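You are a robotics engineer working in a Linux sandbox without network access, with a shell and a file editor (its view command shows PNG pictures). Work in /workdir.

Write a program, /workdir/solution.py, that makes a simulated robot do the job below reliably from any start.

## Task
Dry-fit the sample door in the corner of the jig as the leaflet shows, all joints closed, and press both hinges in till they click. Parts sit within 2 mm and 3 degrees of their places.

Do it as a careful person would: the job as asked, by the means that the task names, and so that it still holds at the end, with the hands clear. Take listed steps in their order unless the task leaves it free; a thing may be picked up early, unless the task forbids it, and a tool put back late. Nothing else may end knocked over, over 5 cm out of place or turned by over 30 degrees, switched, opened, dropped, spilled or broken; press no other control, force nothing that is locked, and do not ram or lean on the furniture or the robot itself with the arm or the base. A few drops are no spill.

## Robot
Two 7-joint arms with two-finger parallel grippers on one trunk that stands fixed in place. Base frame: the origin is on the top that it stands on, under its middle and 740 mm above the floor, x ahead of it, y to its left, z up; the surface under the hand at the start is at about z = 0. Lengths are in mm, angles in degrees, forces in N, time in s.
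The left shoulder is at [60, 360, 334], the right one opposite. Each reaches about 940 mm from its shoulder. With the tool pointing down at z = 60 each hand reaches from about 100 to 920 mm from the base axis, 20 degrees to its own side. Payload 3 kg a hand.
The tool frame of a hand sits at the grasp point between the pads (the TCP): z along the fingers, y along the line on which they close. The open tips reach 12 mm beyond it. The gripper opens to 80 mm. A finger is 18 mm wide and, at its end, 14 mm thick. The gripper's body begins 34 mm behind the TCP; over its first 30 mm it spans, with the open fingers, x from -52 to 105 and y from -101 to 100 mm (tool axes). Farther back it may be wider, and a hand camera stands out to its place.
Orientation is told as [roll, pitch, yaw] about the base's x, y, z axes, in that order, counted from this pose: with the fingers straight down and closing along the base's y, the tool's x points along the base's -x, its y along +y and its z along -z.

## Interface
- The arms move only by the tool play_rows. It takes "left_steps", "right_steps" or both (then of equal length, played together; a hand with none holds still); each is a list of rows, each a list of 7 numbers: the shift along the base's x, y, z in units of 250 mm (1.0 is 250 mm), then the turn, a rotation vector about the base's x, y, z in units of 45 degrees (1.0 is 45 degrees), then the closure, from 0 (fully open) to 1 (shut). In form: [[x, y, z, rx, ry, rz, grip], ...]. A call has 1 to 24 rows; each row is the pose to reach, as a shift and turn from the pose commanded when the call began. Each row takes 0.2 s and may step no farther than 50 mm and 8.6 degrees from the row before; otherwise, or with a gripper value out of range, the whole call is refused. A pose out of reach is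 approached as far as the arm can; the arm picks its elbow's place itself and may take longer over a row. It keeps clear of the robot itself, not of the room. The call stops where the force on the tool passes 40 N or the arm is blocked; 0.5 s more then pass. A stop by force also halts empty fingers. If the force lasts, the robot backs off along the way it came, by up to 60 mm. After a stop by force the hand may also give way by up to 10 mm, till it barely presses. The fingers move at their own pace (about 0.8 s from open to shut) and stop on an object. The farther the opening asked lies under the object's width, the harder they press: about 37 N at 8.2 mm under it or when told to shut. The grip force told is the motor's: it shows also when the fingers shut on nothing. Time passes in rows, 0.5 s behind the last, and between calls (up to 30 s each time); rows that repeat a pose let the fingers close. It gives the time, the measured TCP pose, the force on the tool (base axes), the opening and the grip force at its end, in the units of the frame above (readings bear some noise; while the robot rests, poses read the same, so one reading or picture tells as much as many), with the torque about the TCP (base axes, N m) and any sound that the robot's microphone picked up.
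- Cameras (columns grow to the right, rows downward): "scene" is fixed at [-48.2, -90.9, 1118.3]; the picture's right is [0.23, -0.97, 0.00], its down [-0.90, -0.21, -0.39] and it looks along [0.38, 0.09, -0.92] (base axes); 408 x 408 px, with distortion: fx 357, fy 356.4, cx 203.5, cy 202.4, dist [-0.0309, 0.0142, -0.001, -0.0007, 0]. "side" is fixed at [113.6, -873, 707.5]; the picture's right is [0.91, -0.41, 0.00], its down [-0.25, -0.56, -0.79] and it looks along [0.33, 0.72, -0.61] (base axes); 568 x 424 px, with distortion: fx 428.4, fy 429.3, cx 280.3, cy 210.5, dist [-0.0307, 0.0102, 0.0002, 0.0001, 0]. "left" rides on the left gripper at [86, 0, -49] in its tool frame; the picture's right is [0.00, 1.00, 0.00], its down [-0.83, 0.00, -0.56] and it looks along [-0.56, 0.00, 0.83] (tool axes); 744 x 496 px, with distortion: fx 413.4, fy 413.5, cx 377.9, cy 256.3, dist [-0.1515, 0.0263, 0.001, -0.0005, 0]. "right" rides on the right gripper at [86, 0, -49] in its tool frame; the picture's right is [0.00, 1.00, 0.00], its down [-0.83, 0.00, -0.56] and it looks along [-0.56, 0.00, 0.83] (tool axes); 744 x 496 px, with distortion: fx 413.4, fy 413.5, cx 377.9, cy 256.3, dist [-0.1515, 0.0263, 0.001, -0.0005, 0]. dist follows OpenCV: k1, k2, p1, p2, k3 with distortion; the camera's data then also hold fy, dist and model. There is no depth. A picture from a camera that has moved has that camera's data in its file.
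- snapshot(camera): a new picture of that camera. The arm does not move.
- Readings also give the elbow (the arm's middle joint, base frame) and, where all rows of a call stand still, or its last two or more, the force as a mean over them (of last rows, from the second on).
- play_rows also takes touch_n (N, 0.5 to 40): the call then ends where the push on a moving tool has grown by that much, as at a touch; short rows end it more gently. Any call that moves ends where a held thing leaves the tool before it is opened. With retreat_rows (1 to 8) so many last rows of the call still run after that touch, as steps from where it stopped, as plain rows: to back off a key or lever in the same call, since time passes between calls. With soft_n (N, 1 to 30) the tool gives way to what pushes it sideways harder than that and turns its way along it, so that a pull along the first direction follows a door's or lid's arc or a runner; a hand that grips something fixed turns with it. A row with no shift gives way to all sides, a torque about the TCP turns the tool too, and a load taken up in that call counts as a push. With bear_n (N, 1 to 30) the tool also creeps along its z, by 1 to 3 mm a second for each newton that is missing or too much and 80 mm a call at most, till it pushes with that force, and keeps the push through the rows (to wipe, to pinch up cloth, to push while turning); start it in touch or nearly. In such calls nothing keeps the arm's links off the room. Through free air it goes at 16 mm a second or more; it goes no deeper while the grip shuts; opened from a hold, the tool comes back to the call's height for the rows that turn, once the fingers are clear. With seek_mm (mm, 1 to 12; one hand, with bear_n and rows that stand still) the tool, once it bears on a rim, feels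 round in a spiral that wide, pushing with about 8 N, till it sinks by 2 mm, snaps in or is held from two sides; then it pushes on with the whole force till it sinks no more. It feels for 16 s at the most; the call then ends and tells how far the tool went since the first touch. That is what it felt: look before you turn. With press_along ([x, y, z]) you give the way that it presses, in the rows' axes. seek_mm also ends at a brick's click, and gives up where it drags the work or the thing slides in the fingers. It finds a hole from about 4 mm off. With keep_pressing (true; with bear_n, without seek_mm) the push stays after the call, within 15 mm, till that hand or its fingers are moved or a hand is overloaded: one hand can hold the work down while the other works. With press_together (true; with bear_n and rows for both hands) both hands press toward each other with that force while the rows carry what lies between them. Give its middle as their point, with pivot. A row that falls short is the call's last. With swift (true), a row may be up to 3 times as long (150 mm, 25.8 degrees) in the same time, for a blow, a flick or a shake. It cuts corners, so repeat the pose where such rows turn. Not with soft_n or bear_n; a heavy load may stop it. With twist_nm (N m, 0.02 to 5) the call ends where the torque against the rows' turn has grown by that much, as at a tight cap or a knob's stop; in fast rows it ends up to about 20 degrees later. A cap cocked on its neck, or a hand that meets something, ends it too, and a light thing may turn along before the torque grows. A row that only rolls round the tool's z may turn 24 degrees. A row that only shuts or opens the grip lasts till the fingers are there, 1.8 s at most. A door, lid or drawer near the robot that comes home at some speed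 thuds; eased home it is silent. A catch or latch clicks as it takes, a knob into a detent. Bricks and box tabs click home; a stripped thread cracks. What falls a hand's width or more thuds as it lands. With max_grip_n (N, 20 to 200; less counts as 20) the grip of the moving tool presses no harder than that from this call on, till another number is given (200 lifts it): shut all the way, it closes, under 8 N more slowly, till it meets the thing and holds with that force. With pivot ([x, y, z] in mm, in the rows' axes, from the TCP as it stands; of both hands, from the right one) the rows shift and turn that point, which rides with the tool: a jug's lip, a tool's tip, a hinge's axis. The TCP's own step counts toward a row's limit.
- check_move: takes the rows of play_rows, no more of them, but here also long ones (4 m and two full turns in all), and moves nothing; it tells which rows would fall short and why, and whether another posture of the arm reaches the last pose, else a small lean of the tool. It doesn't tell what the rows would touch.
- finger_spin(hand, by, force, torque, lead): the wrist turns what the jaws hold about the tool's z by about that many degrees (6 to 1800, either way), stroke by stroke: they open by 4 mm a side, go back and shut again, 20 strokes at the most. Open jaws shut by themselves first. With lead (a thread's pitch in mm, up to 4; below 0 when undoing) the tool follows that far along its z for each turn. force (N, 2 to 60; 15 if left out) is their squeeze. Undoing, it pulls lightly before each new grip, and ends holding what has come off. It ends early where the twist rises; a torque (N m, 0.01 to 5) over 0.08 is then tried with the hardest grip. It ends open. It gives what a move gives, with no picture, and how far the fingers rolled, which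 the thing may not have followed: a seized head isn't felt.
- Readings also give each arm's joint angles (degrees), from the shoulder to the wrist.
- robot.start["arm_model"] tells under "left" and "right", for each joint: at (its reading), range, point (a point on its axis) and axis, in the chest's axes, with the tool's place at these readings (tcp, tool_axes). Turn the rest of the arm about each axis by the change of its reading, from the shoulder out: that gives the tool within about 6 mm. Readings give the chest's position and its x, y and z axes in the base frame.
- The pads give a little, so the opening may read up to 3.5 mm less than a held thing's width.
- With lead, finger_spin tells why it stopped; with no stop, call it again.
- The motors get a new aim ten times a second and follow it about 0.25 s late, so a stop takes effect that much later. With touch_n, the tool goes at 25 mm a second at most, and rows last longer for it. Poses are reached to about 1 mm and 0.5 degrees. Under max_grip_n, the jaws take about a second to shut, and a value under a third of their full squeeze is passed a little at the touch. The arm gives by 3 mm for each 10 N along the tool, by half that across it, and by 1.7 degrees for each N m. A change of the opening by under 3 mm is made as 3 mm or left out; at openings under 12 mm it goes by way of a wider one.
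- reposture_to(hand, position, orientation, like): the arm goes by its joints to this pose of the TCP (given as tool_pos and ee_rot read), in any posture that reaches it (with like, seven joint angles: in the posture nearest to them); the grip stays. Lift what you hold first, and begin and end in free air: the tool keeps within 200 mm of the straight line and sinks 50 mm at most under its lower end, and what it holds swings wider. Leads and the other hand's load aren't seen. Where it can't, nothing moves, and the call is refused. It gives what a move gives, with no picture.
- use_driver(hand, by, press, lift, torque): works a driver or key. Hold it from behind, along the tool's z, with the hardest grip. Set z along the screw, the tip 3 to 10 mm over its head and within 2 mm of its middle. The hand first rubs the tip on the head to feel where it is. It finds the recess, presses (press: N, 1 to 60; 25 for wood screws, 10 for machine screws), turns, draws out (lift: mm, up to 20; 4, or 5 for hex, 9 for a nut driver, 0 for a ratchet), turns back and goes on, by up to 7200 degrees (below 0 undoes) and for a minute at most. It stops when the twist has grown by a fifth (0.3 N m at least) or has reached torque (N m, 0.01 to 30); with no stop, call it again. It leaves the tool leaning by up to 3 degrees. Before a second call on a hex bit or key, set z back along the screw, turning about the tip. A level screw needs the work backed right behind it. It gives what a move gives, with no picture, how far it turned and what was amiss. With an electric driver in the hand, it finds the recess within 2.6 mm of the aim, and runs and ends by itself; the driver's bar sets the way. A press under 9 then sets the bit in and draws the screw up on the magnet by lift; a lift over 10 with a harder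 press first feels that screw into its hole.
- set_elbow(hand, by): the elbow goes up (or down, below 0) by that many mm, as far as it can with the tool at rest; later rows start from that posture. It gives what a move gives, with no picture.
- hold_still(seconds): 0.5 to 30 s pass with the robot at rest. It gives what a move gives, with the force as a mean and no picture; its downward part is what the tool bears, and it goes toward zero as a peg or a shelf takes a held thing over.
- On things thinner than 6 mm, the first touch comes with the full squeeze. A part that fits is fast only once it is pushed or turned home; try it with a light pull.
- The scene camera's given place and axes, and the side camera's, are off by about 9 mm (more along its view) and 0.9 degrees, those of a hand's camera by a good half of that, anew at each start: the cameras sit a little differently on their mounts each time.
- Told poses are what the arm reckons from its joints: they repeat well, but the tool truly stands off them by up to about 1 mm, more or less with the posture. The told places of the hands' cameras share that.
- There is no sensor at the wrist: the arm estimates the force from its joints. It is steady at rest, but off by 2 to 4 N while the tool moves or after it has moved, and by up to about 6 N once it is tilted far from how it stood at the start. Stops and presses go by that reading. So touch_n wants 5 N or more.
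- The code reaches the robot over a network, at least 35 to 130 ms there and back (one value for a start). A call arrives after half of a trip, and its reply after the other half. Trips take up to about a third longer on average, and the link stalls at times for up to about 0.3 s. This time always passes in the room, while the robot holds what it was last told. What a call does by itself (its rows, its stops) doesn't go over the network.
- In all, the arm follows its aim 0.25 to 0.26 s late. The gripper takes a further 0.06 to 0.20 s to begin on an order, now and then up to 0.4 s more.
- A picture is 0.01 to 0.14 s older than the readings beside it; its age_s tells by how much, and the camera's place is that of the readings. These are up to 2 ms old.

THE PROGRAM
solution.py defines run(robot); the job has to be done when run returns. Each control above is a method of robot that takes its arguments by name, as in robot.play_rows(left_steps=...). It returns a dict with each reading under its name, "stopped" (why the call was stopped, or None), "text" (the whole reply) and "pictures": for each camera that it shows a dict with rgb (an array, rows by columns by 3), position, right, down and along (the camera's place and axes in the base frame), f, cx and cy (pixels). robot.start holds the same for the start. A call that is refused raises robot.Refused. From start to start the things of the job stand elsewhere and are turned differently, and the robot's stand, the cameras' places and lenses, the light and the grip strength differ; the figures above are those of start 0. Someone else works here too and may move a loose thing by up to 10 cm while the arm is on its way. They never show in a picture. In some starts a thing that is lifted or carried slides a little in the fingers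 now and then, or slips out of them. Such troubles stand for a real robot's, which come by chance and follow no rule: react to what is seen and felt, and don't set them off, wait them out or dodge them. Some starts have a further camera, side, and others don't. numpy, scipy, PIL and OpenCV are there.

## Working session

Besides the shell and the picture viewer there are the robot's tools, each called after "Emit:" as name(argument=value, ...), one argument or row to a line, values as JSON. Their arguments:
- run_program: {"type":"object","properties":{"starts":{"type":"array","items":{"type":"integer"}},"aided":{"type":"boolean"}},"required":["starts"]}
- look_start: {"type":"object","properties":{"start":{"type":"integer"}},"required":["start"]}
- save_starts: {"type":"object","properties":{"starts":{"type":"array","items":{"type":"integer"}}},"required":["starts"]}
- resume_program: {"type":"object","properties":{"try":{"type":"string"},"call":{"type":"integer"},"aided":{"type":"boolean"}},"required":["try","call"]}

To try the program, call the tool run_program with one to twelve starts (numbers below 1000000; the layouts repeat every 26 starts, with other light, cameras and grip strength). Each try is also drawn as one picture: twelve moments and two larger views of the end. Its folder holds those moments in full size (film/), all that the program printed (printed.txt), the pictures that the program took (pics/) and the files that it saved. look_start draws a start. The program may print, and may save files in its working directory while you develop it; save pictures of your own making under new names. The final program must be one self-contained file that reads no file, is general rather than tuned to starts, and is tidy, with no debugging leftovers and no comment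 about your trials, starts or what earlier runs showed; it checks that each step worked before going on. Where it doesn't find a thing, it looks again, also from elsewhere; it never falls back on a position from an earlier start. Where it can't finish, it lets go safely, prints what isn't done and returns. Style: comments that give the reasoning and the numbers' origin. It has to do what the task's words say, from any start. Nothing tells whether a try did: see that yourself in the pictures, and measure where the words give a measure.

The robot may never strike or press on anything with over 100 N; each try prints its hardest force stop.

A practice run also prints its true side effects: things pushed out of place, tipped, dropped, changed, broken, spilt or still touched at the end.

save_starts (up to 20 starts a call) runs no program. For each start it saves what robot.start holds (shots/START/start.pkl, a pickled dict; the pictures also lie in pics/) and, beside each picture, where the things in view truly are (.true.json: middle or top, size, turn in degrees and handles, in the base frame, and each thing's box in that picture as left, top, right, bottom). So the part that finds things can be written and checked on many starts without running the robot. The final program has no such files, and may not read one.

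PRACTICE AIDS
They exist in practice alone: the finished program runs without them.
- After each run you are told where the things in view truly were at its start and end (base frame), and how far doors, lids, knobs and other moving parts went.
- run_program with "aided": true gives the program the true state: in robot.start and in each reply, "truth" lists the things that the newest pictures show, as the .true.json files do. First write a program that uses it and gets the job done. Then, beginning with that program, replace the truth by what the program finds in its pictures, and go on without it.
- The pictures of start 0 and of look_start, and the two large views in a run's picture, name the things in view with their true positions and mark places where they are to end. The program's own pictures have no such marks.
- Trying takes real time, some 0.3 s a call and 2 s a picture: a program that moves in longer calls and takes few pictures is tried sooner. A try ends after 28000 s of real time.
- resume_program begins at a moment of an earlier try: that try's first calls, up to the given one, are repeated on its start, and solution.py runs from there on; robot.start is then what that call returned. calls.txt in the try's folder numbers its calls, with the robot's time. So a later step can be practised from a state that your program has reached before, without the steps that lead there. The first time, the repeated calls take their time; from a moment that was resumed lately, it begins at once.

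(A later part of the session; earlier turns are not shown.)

```bash
cd /workdir; wc -l dev/p*.py; cat dev/p0_head.py dev/p1_motion.py
```

```text
   17 dev/p0_head.py
  463 dev/p1_motion.py
  340 dev/p2_vision.py
   85 dev/p3_things.py
  383 dev/p4_shop.py
  574 dev/p5_job.py
 1862 total
import itertools
import math

import cv2
import numpy as np
from scipy.ndimage import map_coordinates
from scipy.optimize import least_squares
from scipy.spatial.transform import Rotation


class Trouble(Exception):
    """A step did not go as planned; whoever catches it looks again or gives up."""


class OutOfReach(Trouble):
    """No arm has a posture for what was asked; nothing has moved."""


# ---------------------------------------------------------------------------------------------
# Rotations
# ---------------------------------------------------------------------------------------------

def turn(axis, degrees):
    """Rotation matrix (or a stack of them) about x, y or z (0, 1, 2)."""
    cos, sin = np.cos(np.radians(degrees)), np.sin(np.radians(degrees))
    i, j = (axis + 1) % 3, (axis + 2) % 3
    out = np.zeros(np.shape(degrees) + (3, 3))
    out[..., axis, axis] = 1
    out[..., i, i] = out[..., j, j] = cos
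    out[..., j, i], out[..., i, j] = sin, -sin
    return out


def apply(rot, vec):
    return np.einsum("...ij,...j->...i", rot, vec)


def vec(*values):
    return np.array(values, float)


def wrap(degrees, period=360.0):
    return (degrees + period / 2) % period - period / 2


UP = vec(0, 0, 1)
TOOL_DOWN = np.diag([-1.0, 1.0, -1.0])      # the tool's axes at roll = pitch = yaw = 0


def tool_axes(yaw, pitch=0.0, roll=0.0):
    """The fingers close across the heading `yaw` and the camera looks along it. A positive
    pitch leans the wrist forward along the heading."""
    return turn(2, yaw) @ turn(1, pitch) @ turn(0, roll) @ TOOL_DOWN


def tool_angles(axes):
    """Roll, pitch and yaw of a tool's axes."""
    return Rotation.from_matrix(axes @ TOOL_DOWN).as_euler("xyz", degrees=True)


class Pose:
    """A rigid placement: origin `p` and axes `R` (columns) in a parent frame."""

    def __init__(self, p, R):
        self.p, self.R = np.array(p, float), np.array(R, float)

    @staticmethod
    def flat(x, y, z, yaw):
        return Pose((x, y, z), turn(2, yaw))

    def __call__(self, points):
        return np.asarray(points, float) @ self.R.T + self.p

    def __mul__(self, other):
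        return Pose(self(other.p), self.R @ other.R)

    def inverse(self):
        return Pose(-self.R.T @ self.p, self.R.T)

    def shifted(self, by):
        return Pose(self.p + by, self.R)

    @property
    def yaw(self):
        return math.degrees(math.atan2(self.R[1, 0], self.R[0, 0]))


def above(pose, height):
    return pose.shifted(UP * height)


# ---------------------------------------------------------------------------------------------
# Arms
# ---------------------------------------------------------------------------------------------

# Link vectors with all joints at zero (arm straight up), worked out from robot.start["arm_model"]:
# shoulder to elbow, elbow to wrist, wrist to TCP. The joints turn about z, y, z, y, z, y, z.
UPPER_ARM, FOREARM, HAND = vec(82.5, 0, 316), vec(-82.5, 0, 384), vec(-88, 0, 207)
TIP = 12.0                                  # the finger tips lie this far beyond the TCP
FINGER_WIDTH, FINGER_THICK = 18.0, 14.0
FULL_GAP = 80.0
FINGER_TIPS = vec(*[(0, y, TIP) for y in range(-54, 55, 27)])      # at any opening

# Balls that cover an arm: (link, x, y, z, radius). Links 0 to 3 count from the shoulder, 4 from
# the elbow, 5 from the wrist, 7 from the TCP. The hand's come from the robot's description.
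BALLS = np.array([
    (0, 0, 0, -270, 80), (0, -70, 0, -270, 80), (0, 0, 0, -180, 60), (0, 0, 0, -110, 60),
    (1, 0, 62, 0, 72), (1, 0, -62, 0, 72), (1, 0, 0, 0, 60), (2, 0, 0, 90, 60),
    (2, 0, 0, 160, 58), (2, 0, 0, 230, 58), (3, 82, 55, 316, 58), (3, 82, -55, 316, 58),
    (4, -82, 0, 100, 58), (4, -82, 0, 170, 56), (5, 0, 70, -130, 35), (5, 0, -70, -130, 35),
    (5, 0, 70, -70, 40), (5, 0, -70, -70, 40), (5, 0, 60, 0, 52), (5, 0, -60, 0, 52),
    (7, 0, 0, -235, 48), (7, 0, 0, -185, 48), (7, 0, 0, -130, 50), (7, 0, 70, -66, 33),
    (7, 0, -70, -66, 33), (7, 0, 25, -66, 33), (7, 0, -25, -66, 33), (7, 86, 0, -52, 24),
    (7, 55, 0, -85, 18), (7, -32, 0, -60, 24), (7, -48, -48, -135, 30), (7, 0, 95, -115, 12),
    (7, 0, 46, -14, 12), (7, 0, -46, -14, 12)], float)
BALL_LINK, BALL_AT, BALL_RADIUS = BALLS[:, 0].astype(int), BALLS[:, 1:4], BALLS[:, 4]
FINGER_BALLS = 2                            # the last two: they are meant to come near things
OWN_MARGIN = 34.0                           # the robot refuses a posture with less between the balls
# The camera post stands on the base's origin, with a thicker foot.
POST = np.array([(10, 0, 60, 75)] + [(0, 0, z, 40) for z in range(150, 900, 60)], float)

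# The outer parts lie only some 30 mm from the table's edges; this is 100 mm in (jig's frame).
WELL_INSIDE = vec(-140, -240), vec(400, 700)


def with_tips(load):
    return FINGER_TIPS if load is None else np.vstack([load, FINGER_TIPS])


class Room:
    """What the arms have to keep off. The robot avoids only itself."""

    def __init__(self):
        self.solids = {}                    # name: convex body as (outward normals, offsets)

    def set_box(self, name, pose, low, high, cuts=()):
        """A box in the frame `pose`, less the half spaces `cuts` (normal, point on the plane)."""
        faces = [(-axis, low) for axis in np.eye(3)] + [(axis, high) for axis in np.eye(3)]
        faces += list(cuts)
        normals = np.array([pose.R @ n / np.linalg.norm(n) for n, _ in faces])
        self.solids[name] = normals, (normals * pose([at for _, at in faces])).sum(1)

    def distance(self, points, passing):
        """The solid named "target" is what the hand goes for or holds: it counts only for an empty
        hand in `passing`."""
        out = np.full(points.shape[:-1], 500.0)
        for name, (normals, offsets) in self.solids.items():
            if passing or name != "target":
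                out = np.minimum(out, (points @ normals.T - offsets).max(-1))
        return out


class Arm:
    """One arm. Long moves go through planned joint postures, since many parts lie so near a
    shoulder that only a folded wrist reaches them; short ones are straight rows. Poses count in
    `frame`, which is the base's until the arm has seen the jig and the jig's from then on."""

    def __init__(self, robot, name, room):
        self.robot, self.name, self.room = robot, name, room
        self.side = 1 if name == "left" else -1
        self.shoulder = vec(60, 360 * self.side, 334)
        self.signs = vec(-self.side, 1, -self.side, 1, -self.side, 1, -self.side)
        self.low, self.high = np.array(robot.start["arm_model"][name]["range"], float).T
        self.other = None
        self.shunned = np.zeros((0, 7))     # postures that the robot has refused to go to
        self.frame = Pose.flat(0, 0, 0, 0)
        self.mount = np.zeros(6)            # the hand camera's error of seat, see View
        self.clicked = False
        self.read(robot.start)
        self.aim = self.pose
        self.parked = self.joints           # where this arm waits while the other one moves
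        self.closure = float(np.clip(1 - self.gap / FULL_GAP, 0, 1))

    def read(self, reply):
        roll, pitch, yaw = reply[self.name + "_ee_rot"]
        self.pose = self.frame.inverse() * Pose(reply[self.name + "_tool_pos"], tool_axes(yaw, pitch, roll))
        self.joints = np.array(reply[self.name + "_joint angles"], float)
        self.force = np.array(reply[self.name + "_ft_force"], float) @ self.frame.R
        self.gap = reply[self.name + "_finger_gap"]
        self.clicked |= any(sound in str(reply.get("heard")) for sound in ("snap", "click"))
        self.reply = reply

    def shift_frame(self, to):
        self.frame, self.aim = self.frame * to, to.inverse() * self.aim
        self.read(self.reply)

    # -- kinematics ---------------------------------------------------------------------------

    def frames(self, joints):
        """Axes and origins of the links 0 to 7 for a stack of postures."""
        angles = joints * self.signs
        axes = [np.broadcast_to(np.eye(3), joints.shape[:-1] + (3, 3))]
        for j in range(7):
            axes.append(axes[-1] @ turn(1 if j % 2 else 2, angles[..., j]))
        shoulder = self.shoulder + 0 * joints[..., :3]
        elbow = shoulder + axes[3] @ UPPER_ARM
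        wrist = elbow + axes[4] @ FOREARM
        origins = [shoulder] * 4 + [elbow, wrist, wrist, wrist + axes[6] @ HAND]
        return np.stack(axes, -3), np.stack(origins, -2)

    def tool_at(self, joints):
        axes, origins = self.frames(joints)
        return Pose(origins[7], axes[7])

    def balls(self, joints):
        axes, origins = self.frames(joints)
        return origins[..., BALL_LINK, :] + apply(axes[..., BALL_LINK, :, :], BALL_AT)

    def obstacles(self):
        """Balls (x, y, z, radius) round the post and the other arm, from which the robot wants more room."""
        return np.vstack([POST, np.c_[self.other.balls(self.other.parked), BALL_RADIUS + 25]])

    def agility(self, joints):
        """The tool's speed (m or rad) in its slowest direction, for a radian of the joints. The robot
        finds no way to a posture with less than about 0.1."""
        axes, origins = self.frames(joints)
        spins = np.stack([axes[:, j + 1, :, 1 if j % 2 else 2] for j in range(7)], 1)
        shifts = np.cross(spins, origins[:, 7:] - origins[:, 1:]) / 1000
        return np.linalg.svd(np.dstack([shifts, spins]), compute_uv=False)[:, -1]

    def postures(self, pose):
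        """All postures that give a pose, NaN where there is none. The last joint is stepped
        through its range; it fixes the wrist point, and the rest follows in closed form, with
        two choices at the wrist and two at the shoulder. A row keeps its meaning between poses."""
        pose = self.frame * pose
        q7 = np.arange(self.low[6] + 4, self.high[6] - 3, 4.0) * self.signs[6]
        axes6 = pose.R @ turn(2, -q7)
        reach = pose.p - axes6 @ HAND - self.shoulder
        upper, fore = np.linalg.norm(UPPER_ARM), np.linalg.norm(FOREARM)
        kink = math.asin(UPPER_ARM[0] / upper) - math.asin(FOREARM[0] / fore)
        found = []
        with np.errstate(invalid="ignore", divide="ignore"):
            q4 = np.degrees(kink + np.arccos(((reach ** 2).sum(1) - upper ** 2 - fore ** 2)
                                             / (2 * upper * fore)))
            in4 = turn(1, -q4) @ UPPER_ARM + FOREARM
            in6 = apply(axes6.transpose(0, 2, 1), reach)
            spread = np.arccos(in4[:, 2] / np.hypot(in6[:, 0], in6[:, 2]))
            for wrist in (1, -1):
                q6 = wrap(np.degrees(np.arctan2(-in6[:, 0], in6[:, 2]) + wrist * spread) - 90) + 90
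                in5 = apply(turn(1, q6), in6)
                q5 = np.degrees(np.arctan2(-in5[:, 1] / in4[:, 0], in5[:, 0] / in4[:, 0]))
                m = axes6 @ turn(1, -q6) @ turn(2, -q5) @ turn(1, -q4)
                for s in (1, -1):
                    first = np.c_[np.arctan2(s * m[:, 1, 2], s * m[:, 0, 2]),
                                  s * np.arccos(m[:, 2, 2]),
                                  np.arctan2(s * m[:, 2, 1], -s * m[:, 2, 0])]
                    found.append(np.c_[np.degrees(first), q4, q5, q6, q7] * self.signs)
        return np.vstack(found)

    def clearances(self, joints, passing=False):
        """Distance to spare from the robot's own parts, and from the table and the room's solids."""
        balls = self.balls(joints)
        near, far, moving = BALL_LINK <= 2, BALL_LINK >= 5, BALL_LINK >= 2
        own = np.linalg.norm(balls[:, near, None] - balls[:, None, far], axis=-1)
        own = (own - BALL_RADIUS[near, None] - BALL_RADIUS[far]).min((1, 2))
        fixed = self.obstacles()
        rest = np.linalg.norm(balls[:, moving, None] - fixed[:, :3], axis=-1)
        rest = (rest - BALL_RADIUS[moving, None] - fixed[:, 3]).min((1, 2))
        room = self.room.distance(balls[:, moving], passing) - BALL_RADIUS[moving]
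        table = (balls[:, moving, 2] - BALL_RADIUS[moving])[:, :-FINGER_BALLS]
        return np.minimum(own, rest + 10) - OWN_MARGIN, np.minimum(room.min(1), table.min(1))

    def strain(self, joints):
        """How awkward postures are: near a joint's end, a collision or a dead point; inf if impossible."""
        margin = np.minimum(joints - self.low, self.high - joints).min(1)
        out = np.full(len(joints), np.inf)
        ok = margin > 2.5
        if ok.any():
            own, room = self.clearances(joints[ok])
            cost = (np.maximum(0, 1 - margin[ok] / 16) ** 2 * 12 + np.maximum(0, 5 - margin[ok]) * 3
                    + np.maximum(0, 1 - own / 25) ** 2 * 12
                    + np.maximum(0, 1 - room / 25) ** 2 * 10
                    + np.maximum(0, 1 - self.agility(joints[ok]) / 0.15) ** 2 * 15
                    + (np.abs(joints[ok, None] - self.shunned).max(2) < 15).sum(1) * 8)
            out[ok] = np.where((own > -5) & (room > 3), cost, np.inf)
        return out

    def choices(self, poses):
        """Postures for the first of some nearby poses from which rows reach the others too,
        as (costs, postures), best first."""
        stack = np.stack([self.postures(pose) for pose in poses])
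        swing = np.abs(stack - stack[0]).max((0, 2))
        inside = ((stack > self.low) & (stack < self.high)).all((0, 2)) & (swing < 70)
        if not inside.any():
            return np.zeros(0), np.zeros((0, 7))
        stack, swing = stack[:, inside], swing[inside]
        first = stack[0]
        cost = np.max([self.strain(joints) for joints in stack], 0)
        # An upright elbow and an unfolded wrist leave rows the most freedom.
        cost += (first[:, 2] / 70) ** 2 + (first[:, 4] / 110) ** 2 + (swing / 50) ** 2
        cost += np.abs(first - self.joints).max(1) / 200
        order = np.argsort(cost)[:np.isfinite(cost).sum()]
        return cost[order], first[order]

    def cost(self, poses):
        costs, _ = self.choices(poses)
        return costs[0] if len(costs) else np.inf

    # -- long moves ---------------------------------------------------------------------------

    def leg_costs(self, starts, ends, floor, load, steps=14):
        """Costs of straight joint moves. Finger tips and `load` (points in tool axes, or None) stay
        above `floor`. A load is best kept low and well inside the table's edges, in case it slips."""
        share = np.linspace(0, 1, steps)[None, :, None]
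        joints = (starts[:, None] * (1 - share) + ends[:, None] * share).reshape(-1, 7)
        own, room = self.clearances(joints, load is None)
        axes, origins = self.frames(joints)
        points = origins[:, 7, None] + with_tips(load) @ axes[:, 7].transpose(0, 2, 1)
        height, risk = points[..., 2].min(1), np.zeros(len(joints))
        room = np.minimum(room, self.room.distance(points, load is None).min(1))
        if load is not None:
            fixed = np.vstack([self.obstacles(), np.c_[self.balls(self.joints), BALL_RADIUS][BALL_LINK == 0]])
            apart = np.linalg.norm(points[:, :, None] - fixed[:, :3], axis=-1) - fixed[:, 3]
            room = np.minimum(room, apart.min((1, 2)))
            place = self.frame.inverse()(origins[:, 7])[:, :2]
            risk = height / 60 + np.abs(place - np.clip(place, *WELL_INSIDE)).sum(1) / 20
        own, room, height, risk = (v.reshape(len(starts), steps) for v in (own, room, height, risk))
        risk += np.maximum(0, 1 - own / 20) ** 2 * 8 + np.maximum(0, 1 - room / 30) ** 2 * 12
        # The balls are generous, so a move may begin inside one; it must not get any deeper.
        free = ((own.min(1) >= np.minimum(0, own[:, [0, -1]].min(1)) - 2)
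                & (room.min(1) >= np.minimum(2, room[:, 0])) & (height.min(1) >= floor))
        return np.where(free, np.abs(ends - starts).max(1) / 100 + risk.mean(1), np.inf)

    def route(self, goal, floor, load, tries):
        """Postures to pass on the way to `goal`: none, or up to two drawn at random."""
        start = self.joints
        direct = self.leg_costs(start[None], goal[None], floor, load, 40)[0]
        rng = np.random.default_rng(tries)
        if tries == 0 and np.isfinite(direct) and load is None:
            return [goal]
        best, way = (direct if tries == 0 else np.inf), [goal]
        for scatter in (8, 20, 40):
            share = rng.uniform(0, 1, (160, 1))
            vias = start + share * (goal - start) + rng.normal(0, scatter, (160, 7))
            vias = np.clip(vias, self.low + 5, self.high - 5)
            out = self.leg_costs(np.tile(start, (160, 1)), vias, floor, load) + self.strain(vias)
            back = self.leg_costs(vias, np.tile(goal, (160, 1)), floor, load) + self.strain(vias)
            options = [((out[i] + back[i]) * 0.7, [vias[i]]) for i in range(160)]
            if not np.isfinite(out + back).any():
                pairs = list(itertools.product(np.argsort(out)[:12], np.argsort(back)[:12]))
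                middle = self.leg_costs(*(vias[list(k)] for k in zip(*pairs)), floor, load)
                options = [(out[i] + m + back[j], [vias[i], vias[j]])
                           for (i, j), m in zip(pairs, middle)]
            for cost, stops in sorted(options, key=lambda option: option[0])[:5]:
                chain = np.array([start, *stops, goal])
                if cost < best and np.isfinite(self.leg_costs(chain[:-1], chain[1:], floor, load, 40)).all():
                    best, way = cost, stops + [goal]
            if np.isfinite(best):
                return way
        return None

    def easiest_chain(self, layers):
        """One posture from each of a series of `choices`, with small steps between them, as
        (cost, postures). The ends count in full, those passed on the way by a fifth."""
        if not all(len(costs) for costs, _ in layers):
            return np.inf, None
        total, trail = layers[0][0], []
        for (_, before), (costs, postures) in zip(layers, layers[1:]):
            through = total[:, None] + (np.abs(before[:, None] - postures).max(2) / 40) ** 3
            trail.append(through.argmin(0))
            total = through.min(0) + costs * (1 if len(trail) == len(layers) - 1 else 0.2)
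        picks = [total.argmin()]
        for back in trail[::-1]:
            picks.append(back[picks[-1]])
        return total.min(), np.array([postures[k] for (_, postures), k in zip(layers, picks[::-1])])

    def glide(self, start, end, first, last, floor, load):
        """Postures that take a load from one pose to another just above `floor`, and what that costs
        beyond the best of `first` and `last`, the choices at the two ends. The way is straight, or
        bows toward the table's middle, upward or round the leaflet. The hand turns either way round,
        mostly in mid-course."""
        best = np.inf, None
        if not (len(first[0]) and len(last[0])):
            return best
        angles, change = tool_angles(start.R), wrap(tool_angles(end.R) - tool_angles(start.R))
        spins = [change] + [change - UP * 360 * np.sign(change[2])] * int(abs(change[2]) > 90)
        ways = np.sign([sum(WELL_INSIDE)[0] - start.p[0] - end.p[0], start.p[1] - end.p[1], 1])
        bows = vec((0, 0, 0), (130, 0, 0), (65, 0, 110), (260, 0, 0), (150, 460, 0)) * ways
        for bow, spin in itertools.product(bows, spins):
            count = math.ceil(max(np.linalg.norm([end.p - start.p, bow]) / 75, np.abs(spin).max() / 20))
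            layers = [first]
            for share in np.arange(1, count) / count:
                pose = Pose(start.p + (end.p - start.p) * share + 2 * bow * share * (1 - share),
                            tool_axes(*(angles + spin * share ** 2 * (3 - 2 * share))[::-1]))
                layers.append(self.choices([above(pose, max(0, floor + 14 - pose(load)[:, 2].min()))]))
                if not len(layers[-1][0]):
                    break
            cost, chain = self.easiest_chain(layers + [last])
            cost -= first[0][0] + last[0][0]
            if cost < best[0]:
                # Between two postures the load sags a little.
                cost += self.leg_costs(chain[:-1], chain[1:], floor - 4, load).mean()
                best = min(best, (cost, chain), key=lambda pair: pair[0])
            if best[0] < 5:
                break
        return best

    def follow(self, way, floor, load):
        """Go through some postures; False if the robot refuses. The path is sent in short pieces,
        so that the robot has no room to choose a way of its own. One that it refuses is left out
        if the way to the next is free."""
        stops, refused = [self.joints], False
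        for stop in way:
            stops += list(np.linspace(stops[-1], stop, 2 + int(np.abs(stop - stops[-1]).max() / 50))[1:])
        for stop in stops[1:]:
            if refused and np.isinf(self.leg_costs(self.joints[None], stop[None], floor, load, 40)[0]):
                break
            try:
                self.reposture(stop)
                refused = False
            except self.robot.Refused:
                self.shunned, refused = np.vstack([self.shunned, stop]), True
        return not refused

    def travel(self, poses, floor=45.0, load=None, like=None):
        """Go to the first of `poses`, in a posture that suits the others too, or else in `like`."""
        for tries in range(5):
            goals = self.choices(poses)[1] if like is None or tries > 1 else [like]
            if not len(goals):
                break
            lowest = min(floor, *(pose(with_tips(load))[:, 2].min() - 3 for pose in (self.pose, poses[0])))
            way = self.route(goals[0], lowest, load, tries)
            if way and self.follow(way, lowest, load):
                return
            if not way and tries:
                self.shunned = np.vstack([self.shunned, goals[0]])
        raise Trouble(f"the {self.name} arm finds no way to {poses[0].p.round()}")

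    def reposture(self, joints):
        pose = self.tool_at(joints)
        reply = self.robot.reposture_to(hand=self.name, position=pose.p.tolist(),
                                        orientation=tool_angles(pose.R).tolist(), like=joints.tolist())
        self.read(reply)
        self.aim = self.pose if reply["stopped"] else self.frame.inverse() * pose
        if reply["stopped"]:
            raise Trouble(f"the {self.name} arm was stopped: {reply['stopped']}")

    # -- short moves --------------------------------------------------------------------------

    def play(self, rows, **options):
        rows = [(np.reshape(row, (2, 3)) @ self.frame.R.T).ravel().tolist() + [self.closure] for row in rows]
        try:
            self.read(self.robot.play_rows(**{self.name + "_steps": rows}, **options))
        except self.robot.Refused as refusal:
            return f"refused: {refusal}"
        return self.reply["stopped"]

    def move(self, goal, step=20.0, settle=0, **options):
        """A straight move, `step` mm a row, then `settle` rows at rest. Returns why it was
        stopped, or None."""
        while True:
            shift = goal.p - self.aim.p
            twist = Rotation.from_matrix(goal.R @ self.aim.R.T).as_rotvec(degrees=True)
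            total = max(1, math.ceil(max(np.linalg.norm(shift) / step, np.linalg.norm(twist) / 6)))
            count = min(total, 24 - settle)
            rows = [np.r_[shift / 250, twist / 45] * k / total for k in range(1, count + 1)]
            stopped = self.play(rows + [rows[-1]] * (settle if count == total else 0), **options)
            share = count / total
            if stopped:                     # the commanded pose is then as far on as the tool got
                share = (self.pose.p - self.aim.p) @ shift / max(shift @ shift, 1e-6)
            part = Rotation.from_rotvec(twist * np.clip(share, 0, 1), degrees=True).as_matrix()
            self.aim = Pose(self.aim.p + shift * share, part @ self.aim.R)
            if not stopped and "short" in self.reply["text"]:
                stopped = "out of reach"
            if stopped and "row's line" not in stopped:
                self.aim = self.pose
            if stopped or count == total:
                return stopped

    def go(self, goal, step=20.0, **options):
        """A straight move through what should be free air."""
        stopped = self.move(goal, step, **options)
        if stopped:
            raise Trouble(f"the {self.name} hand was stopped near {self.pose.p.round()}: {stopped}")

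    def set_gap(self, gap, **options):
        self.closure = float(np.clip(1 - gap / FULL_GAP, 0, 1))
        if self.play([np.zeros(6)] * 2, **options):
            self.aim = self.pose
```

```bash
cd /workdir; cat dev/p2_vision.py dev/p3_things.py
```

```text
# ---------------------------------------------------------------------------------------------
# Seeing: known shapes are matched to the edges in the pictures
# ---------------------------------------------------------------------------------------------

CAMERA_AT = vec(86, 0, -49)                 # the hand camera's nominal place in tool axes
CAMERA_AXES = turn(1, -34.2) @ turn(2, 90)  # and its right, down and line of sight
BLUE, RED, ANY = 0, 1, 2                    # what an edge shows in: paint, bare wood, metal


def corners(low, high):
    return np.array(list(itertools.product(*zip(low, high))), float)


class View:
    """One picture. `mount` is the camera's true seat relative to its told one (mm, degrees, in
    camera axes); all pictures of a camera share that array, so calibrating corrects them all."""

    def __init__(self, picture, arm=None):
        u, _, vt = np.linalg.svd(np.c_[picture["right"], picture["down"], picture["along"]])
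        self.told, self.mount, self.arm = Pose(picture["position"], u @ vt), np.zeros(6), arm
        if arm:
            self.told, self.mount = arm.frame.inverse() * self.told, arm.mount
        self.focal = vec(picture["f"], picture.get("fy", picture["f"]))
        self.centre = vec(picture["cx"], picture["cy"])
        self.dist = np.array(picture.get("dist", np.zeros(5)), float)
        self.rgb = cv2.GaussianBlur(np.asarray(picture["rgb"], np.float32), (0, 0), 0.7)
        self.clear = np.zeros(self.rgb.shape[:2], np.uint8)
        self.clear[6:-6, 6:-6] = 1
        for side in (-1, 1) if arm else ():
            # The fingers stand in a hand camera's picture; they flare out towards their roots.
            inner = arm.gap / 2 - 3
            box = np.vstack([corners((-12, inner, -8), (12, inner + 21, TIP + 3)),
                             corners((-12, inner, -28), (12, inner + 31, -20))]) * (1, side, 1)
            hull = cv2.convexHull(self.project(arm.pose(box)).round().astype(np.int32))
            cv2.fillConvexPoly(self.clear, hull, 0)

    @property
    def camera(self):
        seat = Rotation.from_rotvec(self.mount[3:], degrees=True).as_matrix()
        return self.told * Pose(self.mount[:3], seat)

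    def project(self, points):
        camera = self.camera
        local = (points - camera.p) @ camera.R
        x, y = np.moveaxis(local[..., :2] / np.maximum(local[..., 2:], 1), -1, 0)
        r2 = np.minimum(x * x + y * y, 3.0)  # the lens model holds only inside the picture
        k1, k2, p1, p2, k3 = self.dist
        gain = 1 + r2 * (k1 + r2 * (k2 + r2 * k3))
        return np.stack([x * gain + 2 * p1 * x * y + p2 * (r2 + 2 * x * x),
                         y * gain + 2 * p2 * x * y + p1 * (r2 + 2 * y * y)], -1) * self.focal + self.centre

    def sees(self, pixels):
        col = np.clip(pixels[..., 0], 0, self.clear.shape[1] - 1).astype(int)
        row = np.clip(pixels[..., 1], 0, self.clear.shape[0] - 1).astype(int)
        return self.clear[row, col] > 0

    def colours(self, pixels):
        flat = pixels.reshape(-1, 2)[:, ::-1].T
        values = [map_coordinates(self.rgb[..., c], flat, order=1, mode="nearest") for c in range(3)]
        return np.stack(values, -1).reshape(pixels.shape[:-1] + (3,))

    def warmth(self, points):
        """Log of red over blue at some points: near 0 on the grey paint, 0.5 and more on wood."""
        colours = self.colours(self.project(points)) + 4
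        return np.log(colours[..., 0] / colours[..., 2])

    def find_edges(self, points, along, outward, kind, reach):
        """For model points, the nearest marked edge within `reach` pixels across the model's own.
        Paint and wood must be brighter inside; bare metal mirrors anything, so any step counts.
        Returns the edges' pixels, their normals and whether one was found."""
        pixels = self.project(points)
        tangent = self.project(points + along * 0.5) - pixels
        tangent /= np.linalg.norm(tangent, axis=1, keepdims=True) + 1e-9
        normal = tangent[:, ::-1] * (1, -1)
        normal *= np.sign(((self.project(points + outward * 0.5) - pixels) * normal).sum(1) + 1e-9)[:, None]
        offsets = np.arange(-reach - 1.5, reach + 1.51, 0.5)
        line = pixels[:, None] + normal[:, None] * offsets[:, None]
        profile = sum(self.colours(line + tangent[:, None] * s) for s in (-1.5, 0, 1.5)) / 3
        step = profile[:, :-4] - profile[:, 4:]
        step = np.linalg.norm(step, axis=-1) / 1.7 if kind == ANY else step[..., 2 if kind == BLUE else 0]
        offsets = offsets[2:-2]
        peak = (step[:, 1:-1] >= step[:, :-2]) & (step[:, 1:-1] >= step[:, 2:])
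        # On metal the nearest fair step is the likeliest; on paint the top face's is the strongest.
        worth = np.maximum(step[:, 1:-1], 0) ** (0.5 if kind == ANY else 1)
        worth = worth * peak * np.exp(-0.5 * (offsets[1:-1] / reach) ** 2)
        row, best = np.arange(len(points)), worth.argmax(1) + 1
        before, at, after = step[row, best - 1], step[row, best], step[row, best + 1]
        fine = np.clip(0.5 * (before - after) / (before - 2 * at + after - 1e-6), -1, 1)
        found = (worth.max(1) > 0) & (at > 3 + 0.035 * profile[row, best + 2].mean(-1))
        return pixels + normal * (offsets[best] + 0.5 * fine)[:, None], normal, found


class Prism:
    """A convex outline (anticlockwise in x, y) drawn from one height to another."""

    def __init__(self, outline, bottom, top):
        self.outline, self.bottom, self.top = np.array(outline, float), bottom, top
        run = np.roll(self.outline, -1, 0) - self.outline
        self.sides = np.c_[run[:, 1], -run[:, 0], 0 * run[:, 0]] / np.linalg.norm(run, axis=1)[:, None]
        self.normals = np.vstack([self.sides, UP, -UP])
        self.offsets = np.r_[(self.sides[:, :2] * self.outline).sum(1), top, -bottom]

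    @staticmethod
    def box(x0, x1, y0, y1, bottom, top):
        return Prism([(x0, y0), (x1, y0), (x1, y1), (x0, y1)], bottom, top)

    @staticmethod
    def round(x, y, radius, bottom, top, sides=24):
        angle = np.arange(sides) * 2 * math.pi / sides
        return Prism(np.c_[x + radius * np.cos(angle), y + radius * np.sin(angle)], bottom, top)

    def distance(self, points):
        return (points @ self.normals.T - self.offsets).max(-1)

    def hides(self, points, eye, grow):
        """Whether the lines from `points` to `eye` pass through this body, grown by `grow`."""
        start = points @ self.normals.T - self.offsets - grow
        slope = (eye - points) @ self.normals.T
        cross = -start / np.where(np.abs(slope) < 1e-9, 1e-9, slope)
        enter = np.where(slope < 0, cross, 0).max(1)
        return np.maximum(enter, 0) < np.minimum(np.where(slope >= 0, cross, 1).min(1), 1)

    def edges(self, spacing, rims="tb", uprights=False, sides=None, inward=False):
        """Sample rows: point, direction, the two faces' normals."""
        rows = []
        for i in range(len(self.outline)) if sides is None else sides:
            a, b = self.outline[i], self.outline[(i + 1) % len(self.outline)]
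            side = -self.sides[i] if inward else self.sides[i]
            lines = [(np.r_[a, z], np.r_[b, z], face) for rim, z, face in
                     (("t", self.top, UP), ("b", self.bottom, -UP)) if rim in rims]
            if uprights:
                lines.append((np.r_[a, self.bottom], np.r_[a, self.top], self.sides[i - 1]))
            for start, end, face in lines:
                length = np.linalg.norm(end - start)
                count = max(1, round(length / spacing), 4 if length > 14 else 0)
                for share in (np.arange(count) + 1) / (count + 1):
                    rows.append(np.r_[start + share * (end - start), (end - start) / length, side, face])
        return np.array(rows)


class Shape:
    """A thing's bodies and the groups of edges by which it is recognised. The groups named in
    `dark` are darker inside than outside. Those in `outlines` show only against what lies behind
    the thing, those in `creases` only between two faces. On a side that faces the camera, the
    marked edge may be any of `drops` lower. Edges that lie over `firm` mm from the middle may be
    off in proportion, since a slightly wrong height changes the scale."""

    def __init__(self, kind, bodies, edges, outlines=(), creases=(), dark=(), drops=(0,), firm=np.inf):
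        self.kind, self.bodies, self.drops = kind, bodies, drops
        table = np.vstack(edges)
        self.points, self.along, self.face, self.other_face = (table[:, i:i + 3] for i in (0, 3, 6, 9))
        self.group = np.concatenate([np.full(len(e), i) for i, e in enumerate(edges)])
        self.to_dark = self.face * np.where(np.isin(self.group, dark), -1, 1)[:, None]
        self.outline, self.crease = np.isin(self.group, outlines), np.isin(self.group, creases)
        self.group[self.crease] = 0         # too few of them show to be judged by themselves
        self.give = np.maximum(1, (self.points * self.face).sum(1) / firm)

    def shown(self, eye):
        """Which samples can be seen from `eye` (in the thing's own frame)."""
        sight = (eye - self.points) / np.linalg.norm(eye - self.points, axis=1, keepdims=True)
        less, more = np.sort([(sight * self.face).sum(1), (sight * self.other_face).sum(1)], 0)
        shown = (more > 0) & ~(self.outline & (less > 0)) & ~(self.crease & (less < 0.12))
        for body in self.bodies:
            shown[shown] = ~body.hides(self.points[shown], eye, -0.15)
        return shown

    def samples(self, pose, view, covers=()):
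        """Numbers of the samples that a view shows; `covers` are (pose, body) of things in the way.
        An edge that touches one of them counts as hidden too, as a closed joint shows no step."""
        eye = view.camera.p
        shown = self.shown(pose.inverse()(eye)) & view.sees(view.project(pose(self.points)))
        for place, body in covers:
            back = place.inverse()
            shown[shown] = ~body.hides(back(pose(self.points[shown])), back(eye), 1.5)
        return np.flatnonzero(shown)

    def match(self, pose, view, k, reach):
        """Pair the samples `k` with edges in a view. Returns for those that found one: their
        numbers, points, weights, and the edges' pixels and normals."""
        facing = ((pose.inverse()(view.camera.p) - self.points[k]) * self.face[k]).sum(1) > 0
        facing &= len(self.drops) > 1
        lines = np.vstack([self.points[k] - np.outer(facing, UP) * drop for drop in self.drops])
        every = np.tile(k, len(self.drops))
        pixels, normals, found = view.find_edges(pose(lines), self.along[every] @ pose.R.T,
                                                 self.to_dark[every] @ pose.R.T, self.kind, reach)
        gaps = np.where(found, np.abs(((view.project(pose(lines)) - pixels) * normals).sum(1)), np.inf)
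        best = gaps.reshape(-1, len(k)).argmin(0) * len(k) + np.arange(len(k))
        # Such a side may match by the wrong line, so the others get the greater say.
        weights, best = np.where(facing, 0.4, 1.0)[found[best]], best[found[best]]
        return every[best], lines[best], weights, pixels[best], normals[best]


ON_TABLE = (20, 20, 0, 0, 0, 10)            # how far a fit may shift (mm) and turn (degrees)


class Fit:
    """The pose at which a shape's edges best meet those in some views.

    `share` is the part of the shown edge samples that lie on an edge, `worst` the same for the
    poorest group. `slack` is how many mm the thing could be off along its worst-seen direction for
    a pixel's error, so it is large if, say, neither end of a board was seen. With `mount`, the
    camera's seat is fitted too."""

    def __init__(self, shape, pose, views, free=ON_TABLE, covers=(), reaches=(9, 5, 3, 2, 2),
                 axes=np.eye(3), mount=None):
        free = np.r_[free, (15, 15, 25, 2, 2, 2) if mount is not None else ()]
        loose = np.flatnonzero(free)

        def placed(values):
            change = np.zeros(len(free))
            change[loose] = values
            if mount is not None:
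                mount[:] = change[6:]
            spin = Rotation.from_rotvec(axes @ change[3:6], degrees=True).as_matrix()
            return Pose(pose.p + axes @ change[:3], spin @ pose.R)

        def misses(values):
            at = placed(values)
            gaps = [((view.project(at(points)) - pixels) * normals).sum(1) * weights / shape.give[k]
                    for view, (k, points, weights, pixels, normals) in matches]
            return np.concatenate(gaps + [values / free[loose]])

        values = np.r_[np.zeros(6), mount if mount is not None else ()][loose]
        for reach in reaches:
            at = placed(values)
            samples = [(view, shape.samples(at, view, covers)) for view in views]
            matches = [(view, shape.match(at, view, k, reach)) for view, k in samples if len(k)]
            result = least_squares(misses, values, loss="cauchy", f_scale=reach / 4, max_nfev=15)
            values = result.x
        self.pose = placed(values)
        # A sample lies on an edge if it is within a pixel of it, or at close range within 0.4 mm.
        near = [match[2] * max(1, 0.4 * view.focal[0] / np.linalg.norm(view.camera.p - pose.p))
                for view, match in matches]
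        good = np.abs(result.fun[:-len(loose)]) < np.concatenate(near + [[]])
        self.shown, self.hits = np.zeros((2, len(shape.points)))
        for _, k in samples:
            self.shown[k] += 1
        if matches:
            np.add.at(self.hits, np.concatenate([match[0] for _, match in matches]), good)
        self.share = self.hits.sum() / max(self.shown.sum(), 20)
        shown, hits = np.bincount(shape.group, self.shown), np.bincount(shape.group, self.hits)
        self.worst = min(hits[shown > 5] / shown[shown > 5], default=0.0)
        self.worth = self.share + self.worst / 4
        shifts = result.jac[:-len(loose)][good][:, loose < 3]
        self.slack = math.sqrt(4 / max(np.linalg.eigvalsh(shifts.T @ shifts)[0], 1e-3))


def around(pose, by):
    return [pose.shifted(shift) for shift in ((0, 0, 0), (by, 0, 0), (-by, 0, 0), (0, by, 0), (0, -by, 0))]


def best_fit(shape, guesses, *args, **options):
    """Edges lie close together, so a fit may settle on the wrong ones; this is the best of those
    from several first guesses. A nearly perfect one ends the search."""
    best = None
    for guess in guesses:
        fit = Fit(shape, guess, *args, **options)
        best = fit if best is None or fit.worth > best.worth else best
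        if best.worth > 1.05:
            break
    return best


class Plan:
    """Edges seen from above: pictures are laid onto level planes and their gradients averaged, so
    that an edge adds up on the plane of its own height. Shapes are then slid over these planes."""

    def __init__(self, views, low, high, cell):
        self.views, self.cell = views, cell
        self.grid = np.stack(np.meshgrid(*(np.arange(a, b, cell) for a, b in zip(low, high)),
                                         indexing="ij"), -1)
        self.layers, self.channels = {}, {}

    def layer(self, kind, height):
        if (kind, height) not in self.layers:
            points = np.dstack([self.grid, np.full(self.grid.shape[:2], height)])
            parts = []
            for view in self.views:
                pixels = view.project(points).astype(np.float32)
                sight = view.camera.p - points
                weight = view.sees(pixels) * (sight[..., 2] / (sight ** 2).sum(-1) * 400) ** 4
                logs = np.log(cv2.remap(view.rgb, pixels, None, cv2.INTER_LINEAR) + 12)
                # Grey paint stands out from wood by being bluer as well as brighter.
                level = logs @ np.float32([(-0.55, 0, 1), (0.6, 0, 0), (0.3, 0.3, 0.3)][kind])
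                level = cv2.GaussianBlur(level, (0, 0), 0.9)
                slope = np.dstack(np.gradient(level))
                slope /= np.linalg.norm(slope, axis=-1, keepdims=True) + 0.025
                parts.append((slope, weight.astype(np.float32)))
            total = sum(weight for _, weight in parts) + 1e-3
            self.layers[kind, height] = [slope * (weight / total)[..., None] for slope, weight in parts]
        return self.layers[kind, height]

    def channel(self, kind, height, sector, pad):
        """How strongly there is an edge that faces one of 24 directions."""
        key = kind, height, sector % (12 if kind == ANY else 24), pad
        if key not in self.channels:
            normal = np.float32([math.cos(sector * math.pi / 12), math.sin(sector * math.pi / 12)])
            slopes = self.layer(kind, height)
            if kind == ANY:
                across = np.float32([-normal[1], normal[0]])
                value = sum(np.abs(s @ normal) - 0.8 * np.abs(s @ across) for s in slopes)
            else:
                value = -sum(slopes) @ normal
            self.channels[key] = np.pad(value, pad)
        return self.channels[key]

    def search(self, shape, rest, yaws, count):
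        """The `count` best places, as (score, pose), for a shape that lies as `rest` does. Every
        group of edges has to show: else a rail would match anywhere along a stile."""
        k, normals = np.arange(len(shape.points)), shape.to_dark @ rest.R.T
        if shape.kind == ANY:
            k = k[shape.shown(rest.inverse()(vec(3, 2, 900))) & (np.abs(shape.along @ rest.R[2]) < 0.8)]
            normals = np.cross(shape.along[k] @ rest.R.T, UP)
        points = rest(shape.points[k])
        facing = np.degrees(np.arctan2(normals[:, 1], normals[:, 0]))
        heights = np.round(points[:, 2] / 6.2) * 6.2
        pad = int(np.linalg.norm(points[:, :2], axis=1).max() / self.cell) + 2
        groups = [np.flatnonzero(shape.group[k] == g) for g in np.unique(shape.group[k])]
        groups = [members[::math.ceil(len(members) / 24)] for members in groups]
        rows, cols = self.grid.shape[:2]
        best, best_yaw = np.full((rows, cols), -1, np.float32), np.zeros((rows, cols))
        for yaw in yaws:
            steps = np.round((points @ turn(2, yaw).T)[:, :2] / self.cell).astype(int) + pad
            sums = np.zeros((len(groups), rows, cols), np.float32)
            for total, members in zip(sums, groups):
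                for i in members:
                    channel = self.channel(shape.kind, heights[i], round((facing[i] + yaw) / 15), pad)
                    total += channel[steps[i, 0]:steps[i, 0] + rows, steps[i, 1]:steps[i, 1] + cols]
                total /= len(members)
            score = 0.65 * sums.mean(0) + 0.35 * sums.min(0)
            better = score > best
            best[better], best_yaw[better] = score[better], yaw
        found = []
        for _ in range(count):
            at = np.unravel_index(best.argmax(), best.shape)
            found.append((float(best[at]), Pose.flat(*self.grid[at], 0, best_yaw[at]) * rest))
            best[np.linalg.norm(self.grid - self.grid[at], axis=-1) < 25] = -1
        return found


# ---------------------------------------------------------------------------------------------
# The things. All sizes were measured in calibrated hand-camera pictures.
# ---------------------------------------------------------------------------------------------

# The jig's frame has its origin on the table under the inner corner; x runs along the side
# fence (toward the robot), y along the back fence (to the right).
JIG_TOP, BATTEN_TOP, FENCE_TOP = 12.0, 18.6, 22.0
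JIG_BODIES = [Prism.box(66, 192, 87, 103, JIG_TOP, BATTEN_TOP),
              Prism.box(66, 192, 202, 218, JIG_TOP, BATTEN_TOP),
              Prism.box(-22, 0, -22, 335, 0, FENCE_TOP), Prism.box(0, 284, -22, 0, 0, FENCE_TOP),
              Prism.box(0, 284, 0, 335, 0, JIG_TOP)]
# Only edges that stand against what lies behind them are used; the board is darker than the table.
JIG = Shape(RED, JIG_BODIES, [
    JIG_BODIES[0].edges(8, "t"), JIG_BODIES[1].edges(8, "t"),
    JIG_BODIES[2].edges(10, "t", sides=(1,)), JIG_BODIES[3].edges(10, "t", sides=(2,)),
    JIG_BODIES[4].edges(12, "t", sides=(1, 2))], outlines=range(5), dark=(4,))

# The leaflet is an A3 card that leans back behind the jig: x along its foot, y up its face.
LEAFLET_BODY = Prism.box(-210, 210, 0, 297, -1, 0)
LEAFLET = Shape(BLUE, [], [LEAFLET_BODY.edges(10, "t", sides=(side,)) for side in (0, 1, 3)])
LEAFLET_SLOPE = 63.0


class Kind:
    """A kind of part: its shape, its bounding box and the ways it may rest on a level face."""

    def __init__(self, name, shape, low, high, rests, laid_out_on=0.0):
        self.name, self.shape, self.rests, self.laid_out_on = name, shape, rests, laid_out_on
        self.low, self.high = vec(*low), vec(*high)
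        self.length, self.width, self.thick = self.high - self.low
        self.middle, self.corners = (self.low + self.high) / 2, corners(low, high)
        self.outline = np.vstack([self.middle + (self.corners - self.middle) * (share, 1, 1) for share in (1, 0.5)])
        self.body = Prism.box(low[0], high[0], low[1], high[1], low[2], high[2])


def board(name, length, width, drops, laid_out_on=0.0):
    """A board's frame lies in the middle of its top face, x along it, its groove toward -y. Seen
    from the side, its paint ends at one of the depths `drops`; the last is its thickness."""
    thick = drops[-1]
    body = Prism.box(-length / 2, length / 2, -width / 2, width / 2, -thick, 0)
    shape = Shape(BLUE, [body], [body.edges(4, "t", sides=(side,)) for side in range(4)], drops=drops, firm=60)
    return Kind(name, shape, (-length / 2, -width / 2, -thick), (length / 2, width / 2, 0),
                [Pose.flat(0, 0, thick, 0)], laid_out_on)


FRAME_DROPS = 0, 6.3, 9, 19                 # the top, the groove or tenon, the fence, the bottom
BORED_STILE, PLAIN_STILE = (board(name, 305, 57, FRAME_DROPS) for name in ("bored stile", "plain stile"))
RAIL = board("rail", 143, 57, FRAME_DROPS)  # without its tenons, which add 9 mm at each end
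SLAT = board("slat", 209, 39.5, (0, 6), laid_out_on=12)
DOOR_TOP, PANEL_TOP = JIG_TOP + RAIL.thick, BATTEN_TOP + SLAT.thick

# A hinge's frame: origin under the flange on the cup's axis, z up its arm, dowels toward -y.
CUP_DEPTH, ARM_WIDTH, ARM_MIDDLE, ARM_TOP = 11.5, 17.4, 11.7, 71.7
HINGE_BODIES = [
    Prism([(-7.8, 4.6), (7.8, 4.6), (8.7, 5.5), (8.7, 18), (7.8, 18.9), (-7.8, 18.9), (-8.7, 18),
           (-8.7, 5.5)], 14.7, ARM_TOP),
    Prism([(-31.8, -14.2), (31.8, -14.2), (31.8, 3.3), (16.3, 18), (-16.3, 18), (-31.8, 3.3)], 1.5, 2.7),
    Prism.round(0, 0, 17.4, -9.8, 1.7), Prism.round(-24, -6, 4, -9.3, 1.7, 12),
    Prism.round(24, -6, 4, -9.3, 1.7, 12), Prism.box(-6.9, 6.9, 3.1, 13.2, 2.7, 14.7),
    Prism.round(0, 0, 14, -CUP_DEPTH, -9.8, 8)]     # arm, flange, cup, dowels, link, the cup's taper


def marking(patch, face):
    """The rim of a flat patch that lies on the x, y plane of the frame `face`."""
    rows = patch.edges(2.5, "t")
    return np.c_[face(rows[:, :3]), rows[:, 3:6] @ face.R.T, rows[:, 9:] @ face.R.T, 0 * rows[:, :3]]


# Besides its outline, a hinge shows a dark pocket in its flange and two dark spots on its arm.
HINGE_SHAPE = Shape(ANY, HINGE_BODIES, [
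    np.vstack([HINGE_BODIES[0].edges(4, "tb", sides=(0, 2, 4, 6)), HINGE_BODIES[0].edges(4, "", True)]),
    np.vstack([HINGE_BODIES[1].edges(4), HINGE_BODIES[5].edges(3, "", True)]),
    np.vstack([body.edges(3.5, "b", True) for body in HINGE_BODIES[2:5]]),
    np.vstack([marking(Prism.box(-10.65, 10.65, -12.2, 13.8, 0, 0), Pose.flat(0, 0, 2.7, 0))]
              + [marking(Prism.round(0, z, 3.8, 0, 0, 10), Pose((0, 4.6, 0), turn(0, 90))) for z in (32.6, 55.3)]),
    Prism.box(-8.3, 8.3, 5, 18.5, 14.7, ARM_TOP).edges(4, "tb", True)], outlines=range(4), creases=(4,))
# It rests on the cup's rim and the arm's tip, stands on the cup, or lies on the arm's back.
HINGE = Kind("hinge", HINGE_SHAPE, (-32, -17.4, -CUP_DEPTH), (32, 19, ARM_TOP),
             [Pose((0, 0, z), turn(0, tilt)) for z, tilt in ((17.5, 107.5), (CUP_DEPTH, 0), (18.9, -90))])

# The bores of one hinge, in the frame of the hinge that sits in them.
BORES = Shape(BLUE, [], [Prism.round(x, y, radius, -12, 0, sides).edges(9, "t", inward=True) for x, y, radius, sides
                         in ((0, 0, 17.75, 48), (-24, -6, 4.35, 12), (24, -6, 4.35, 12))])
SEATS = [Pose((x, 6, 0), np.eye(3)) for x in (-90, 90)]     # on the bored stile
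```

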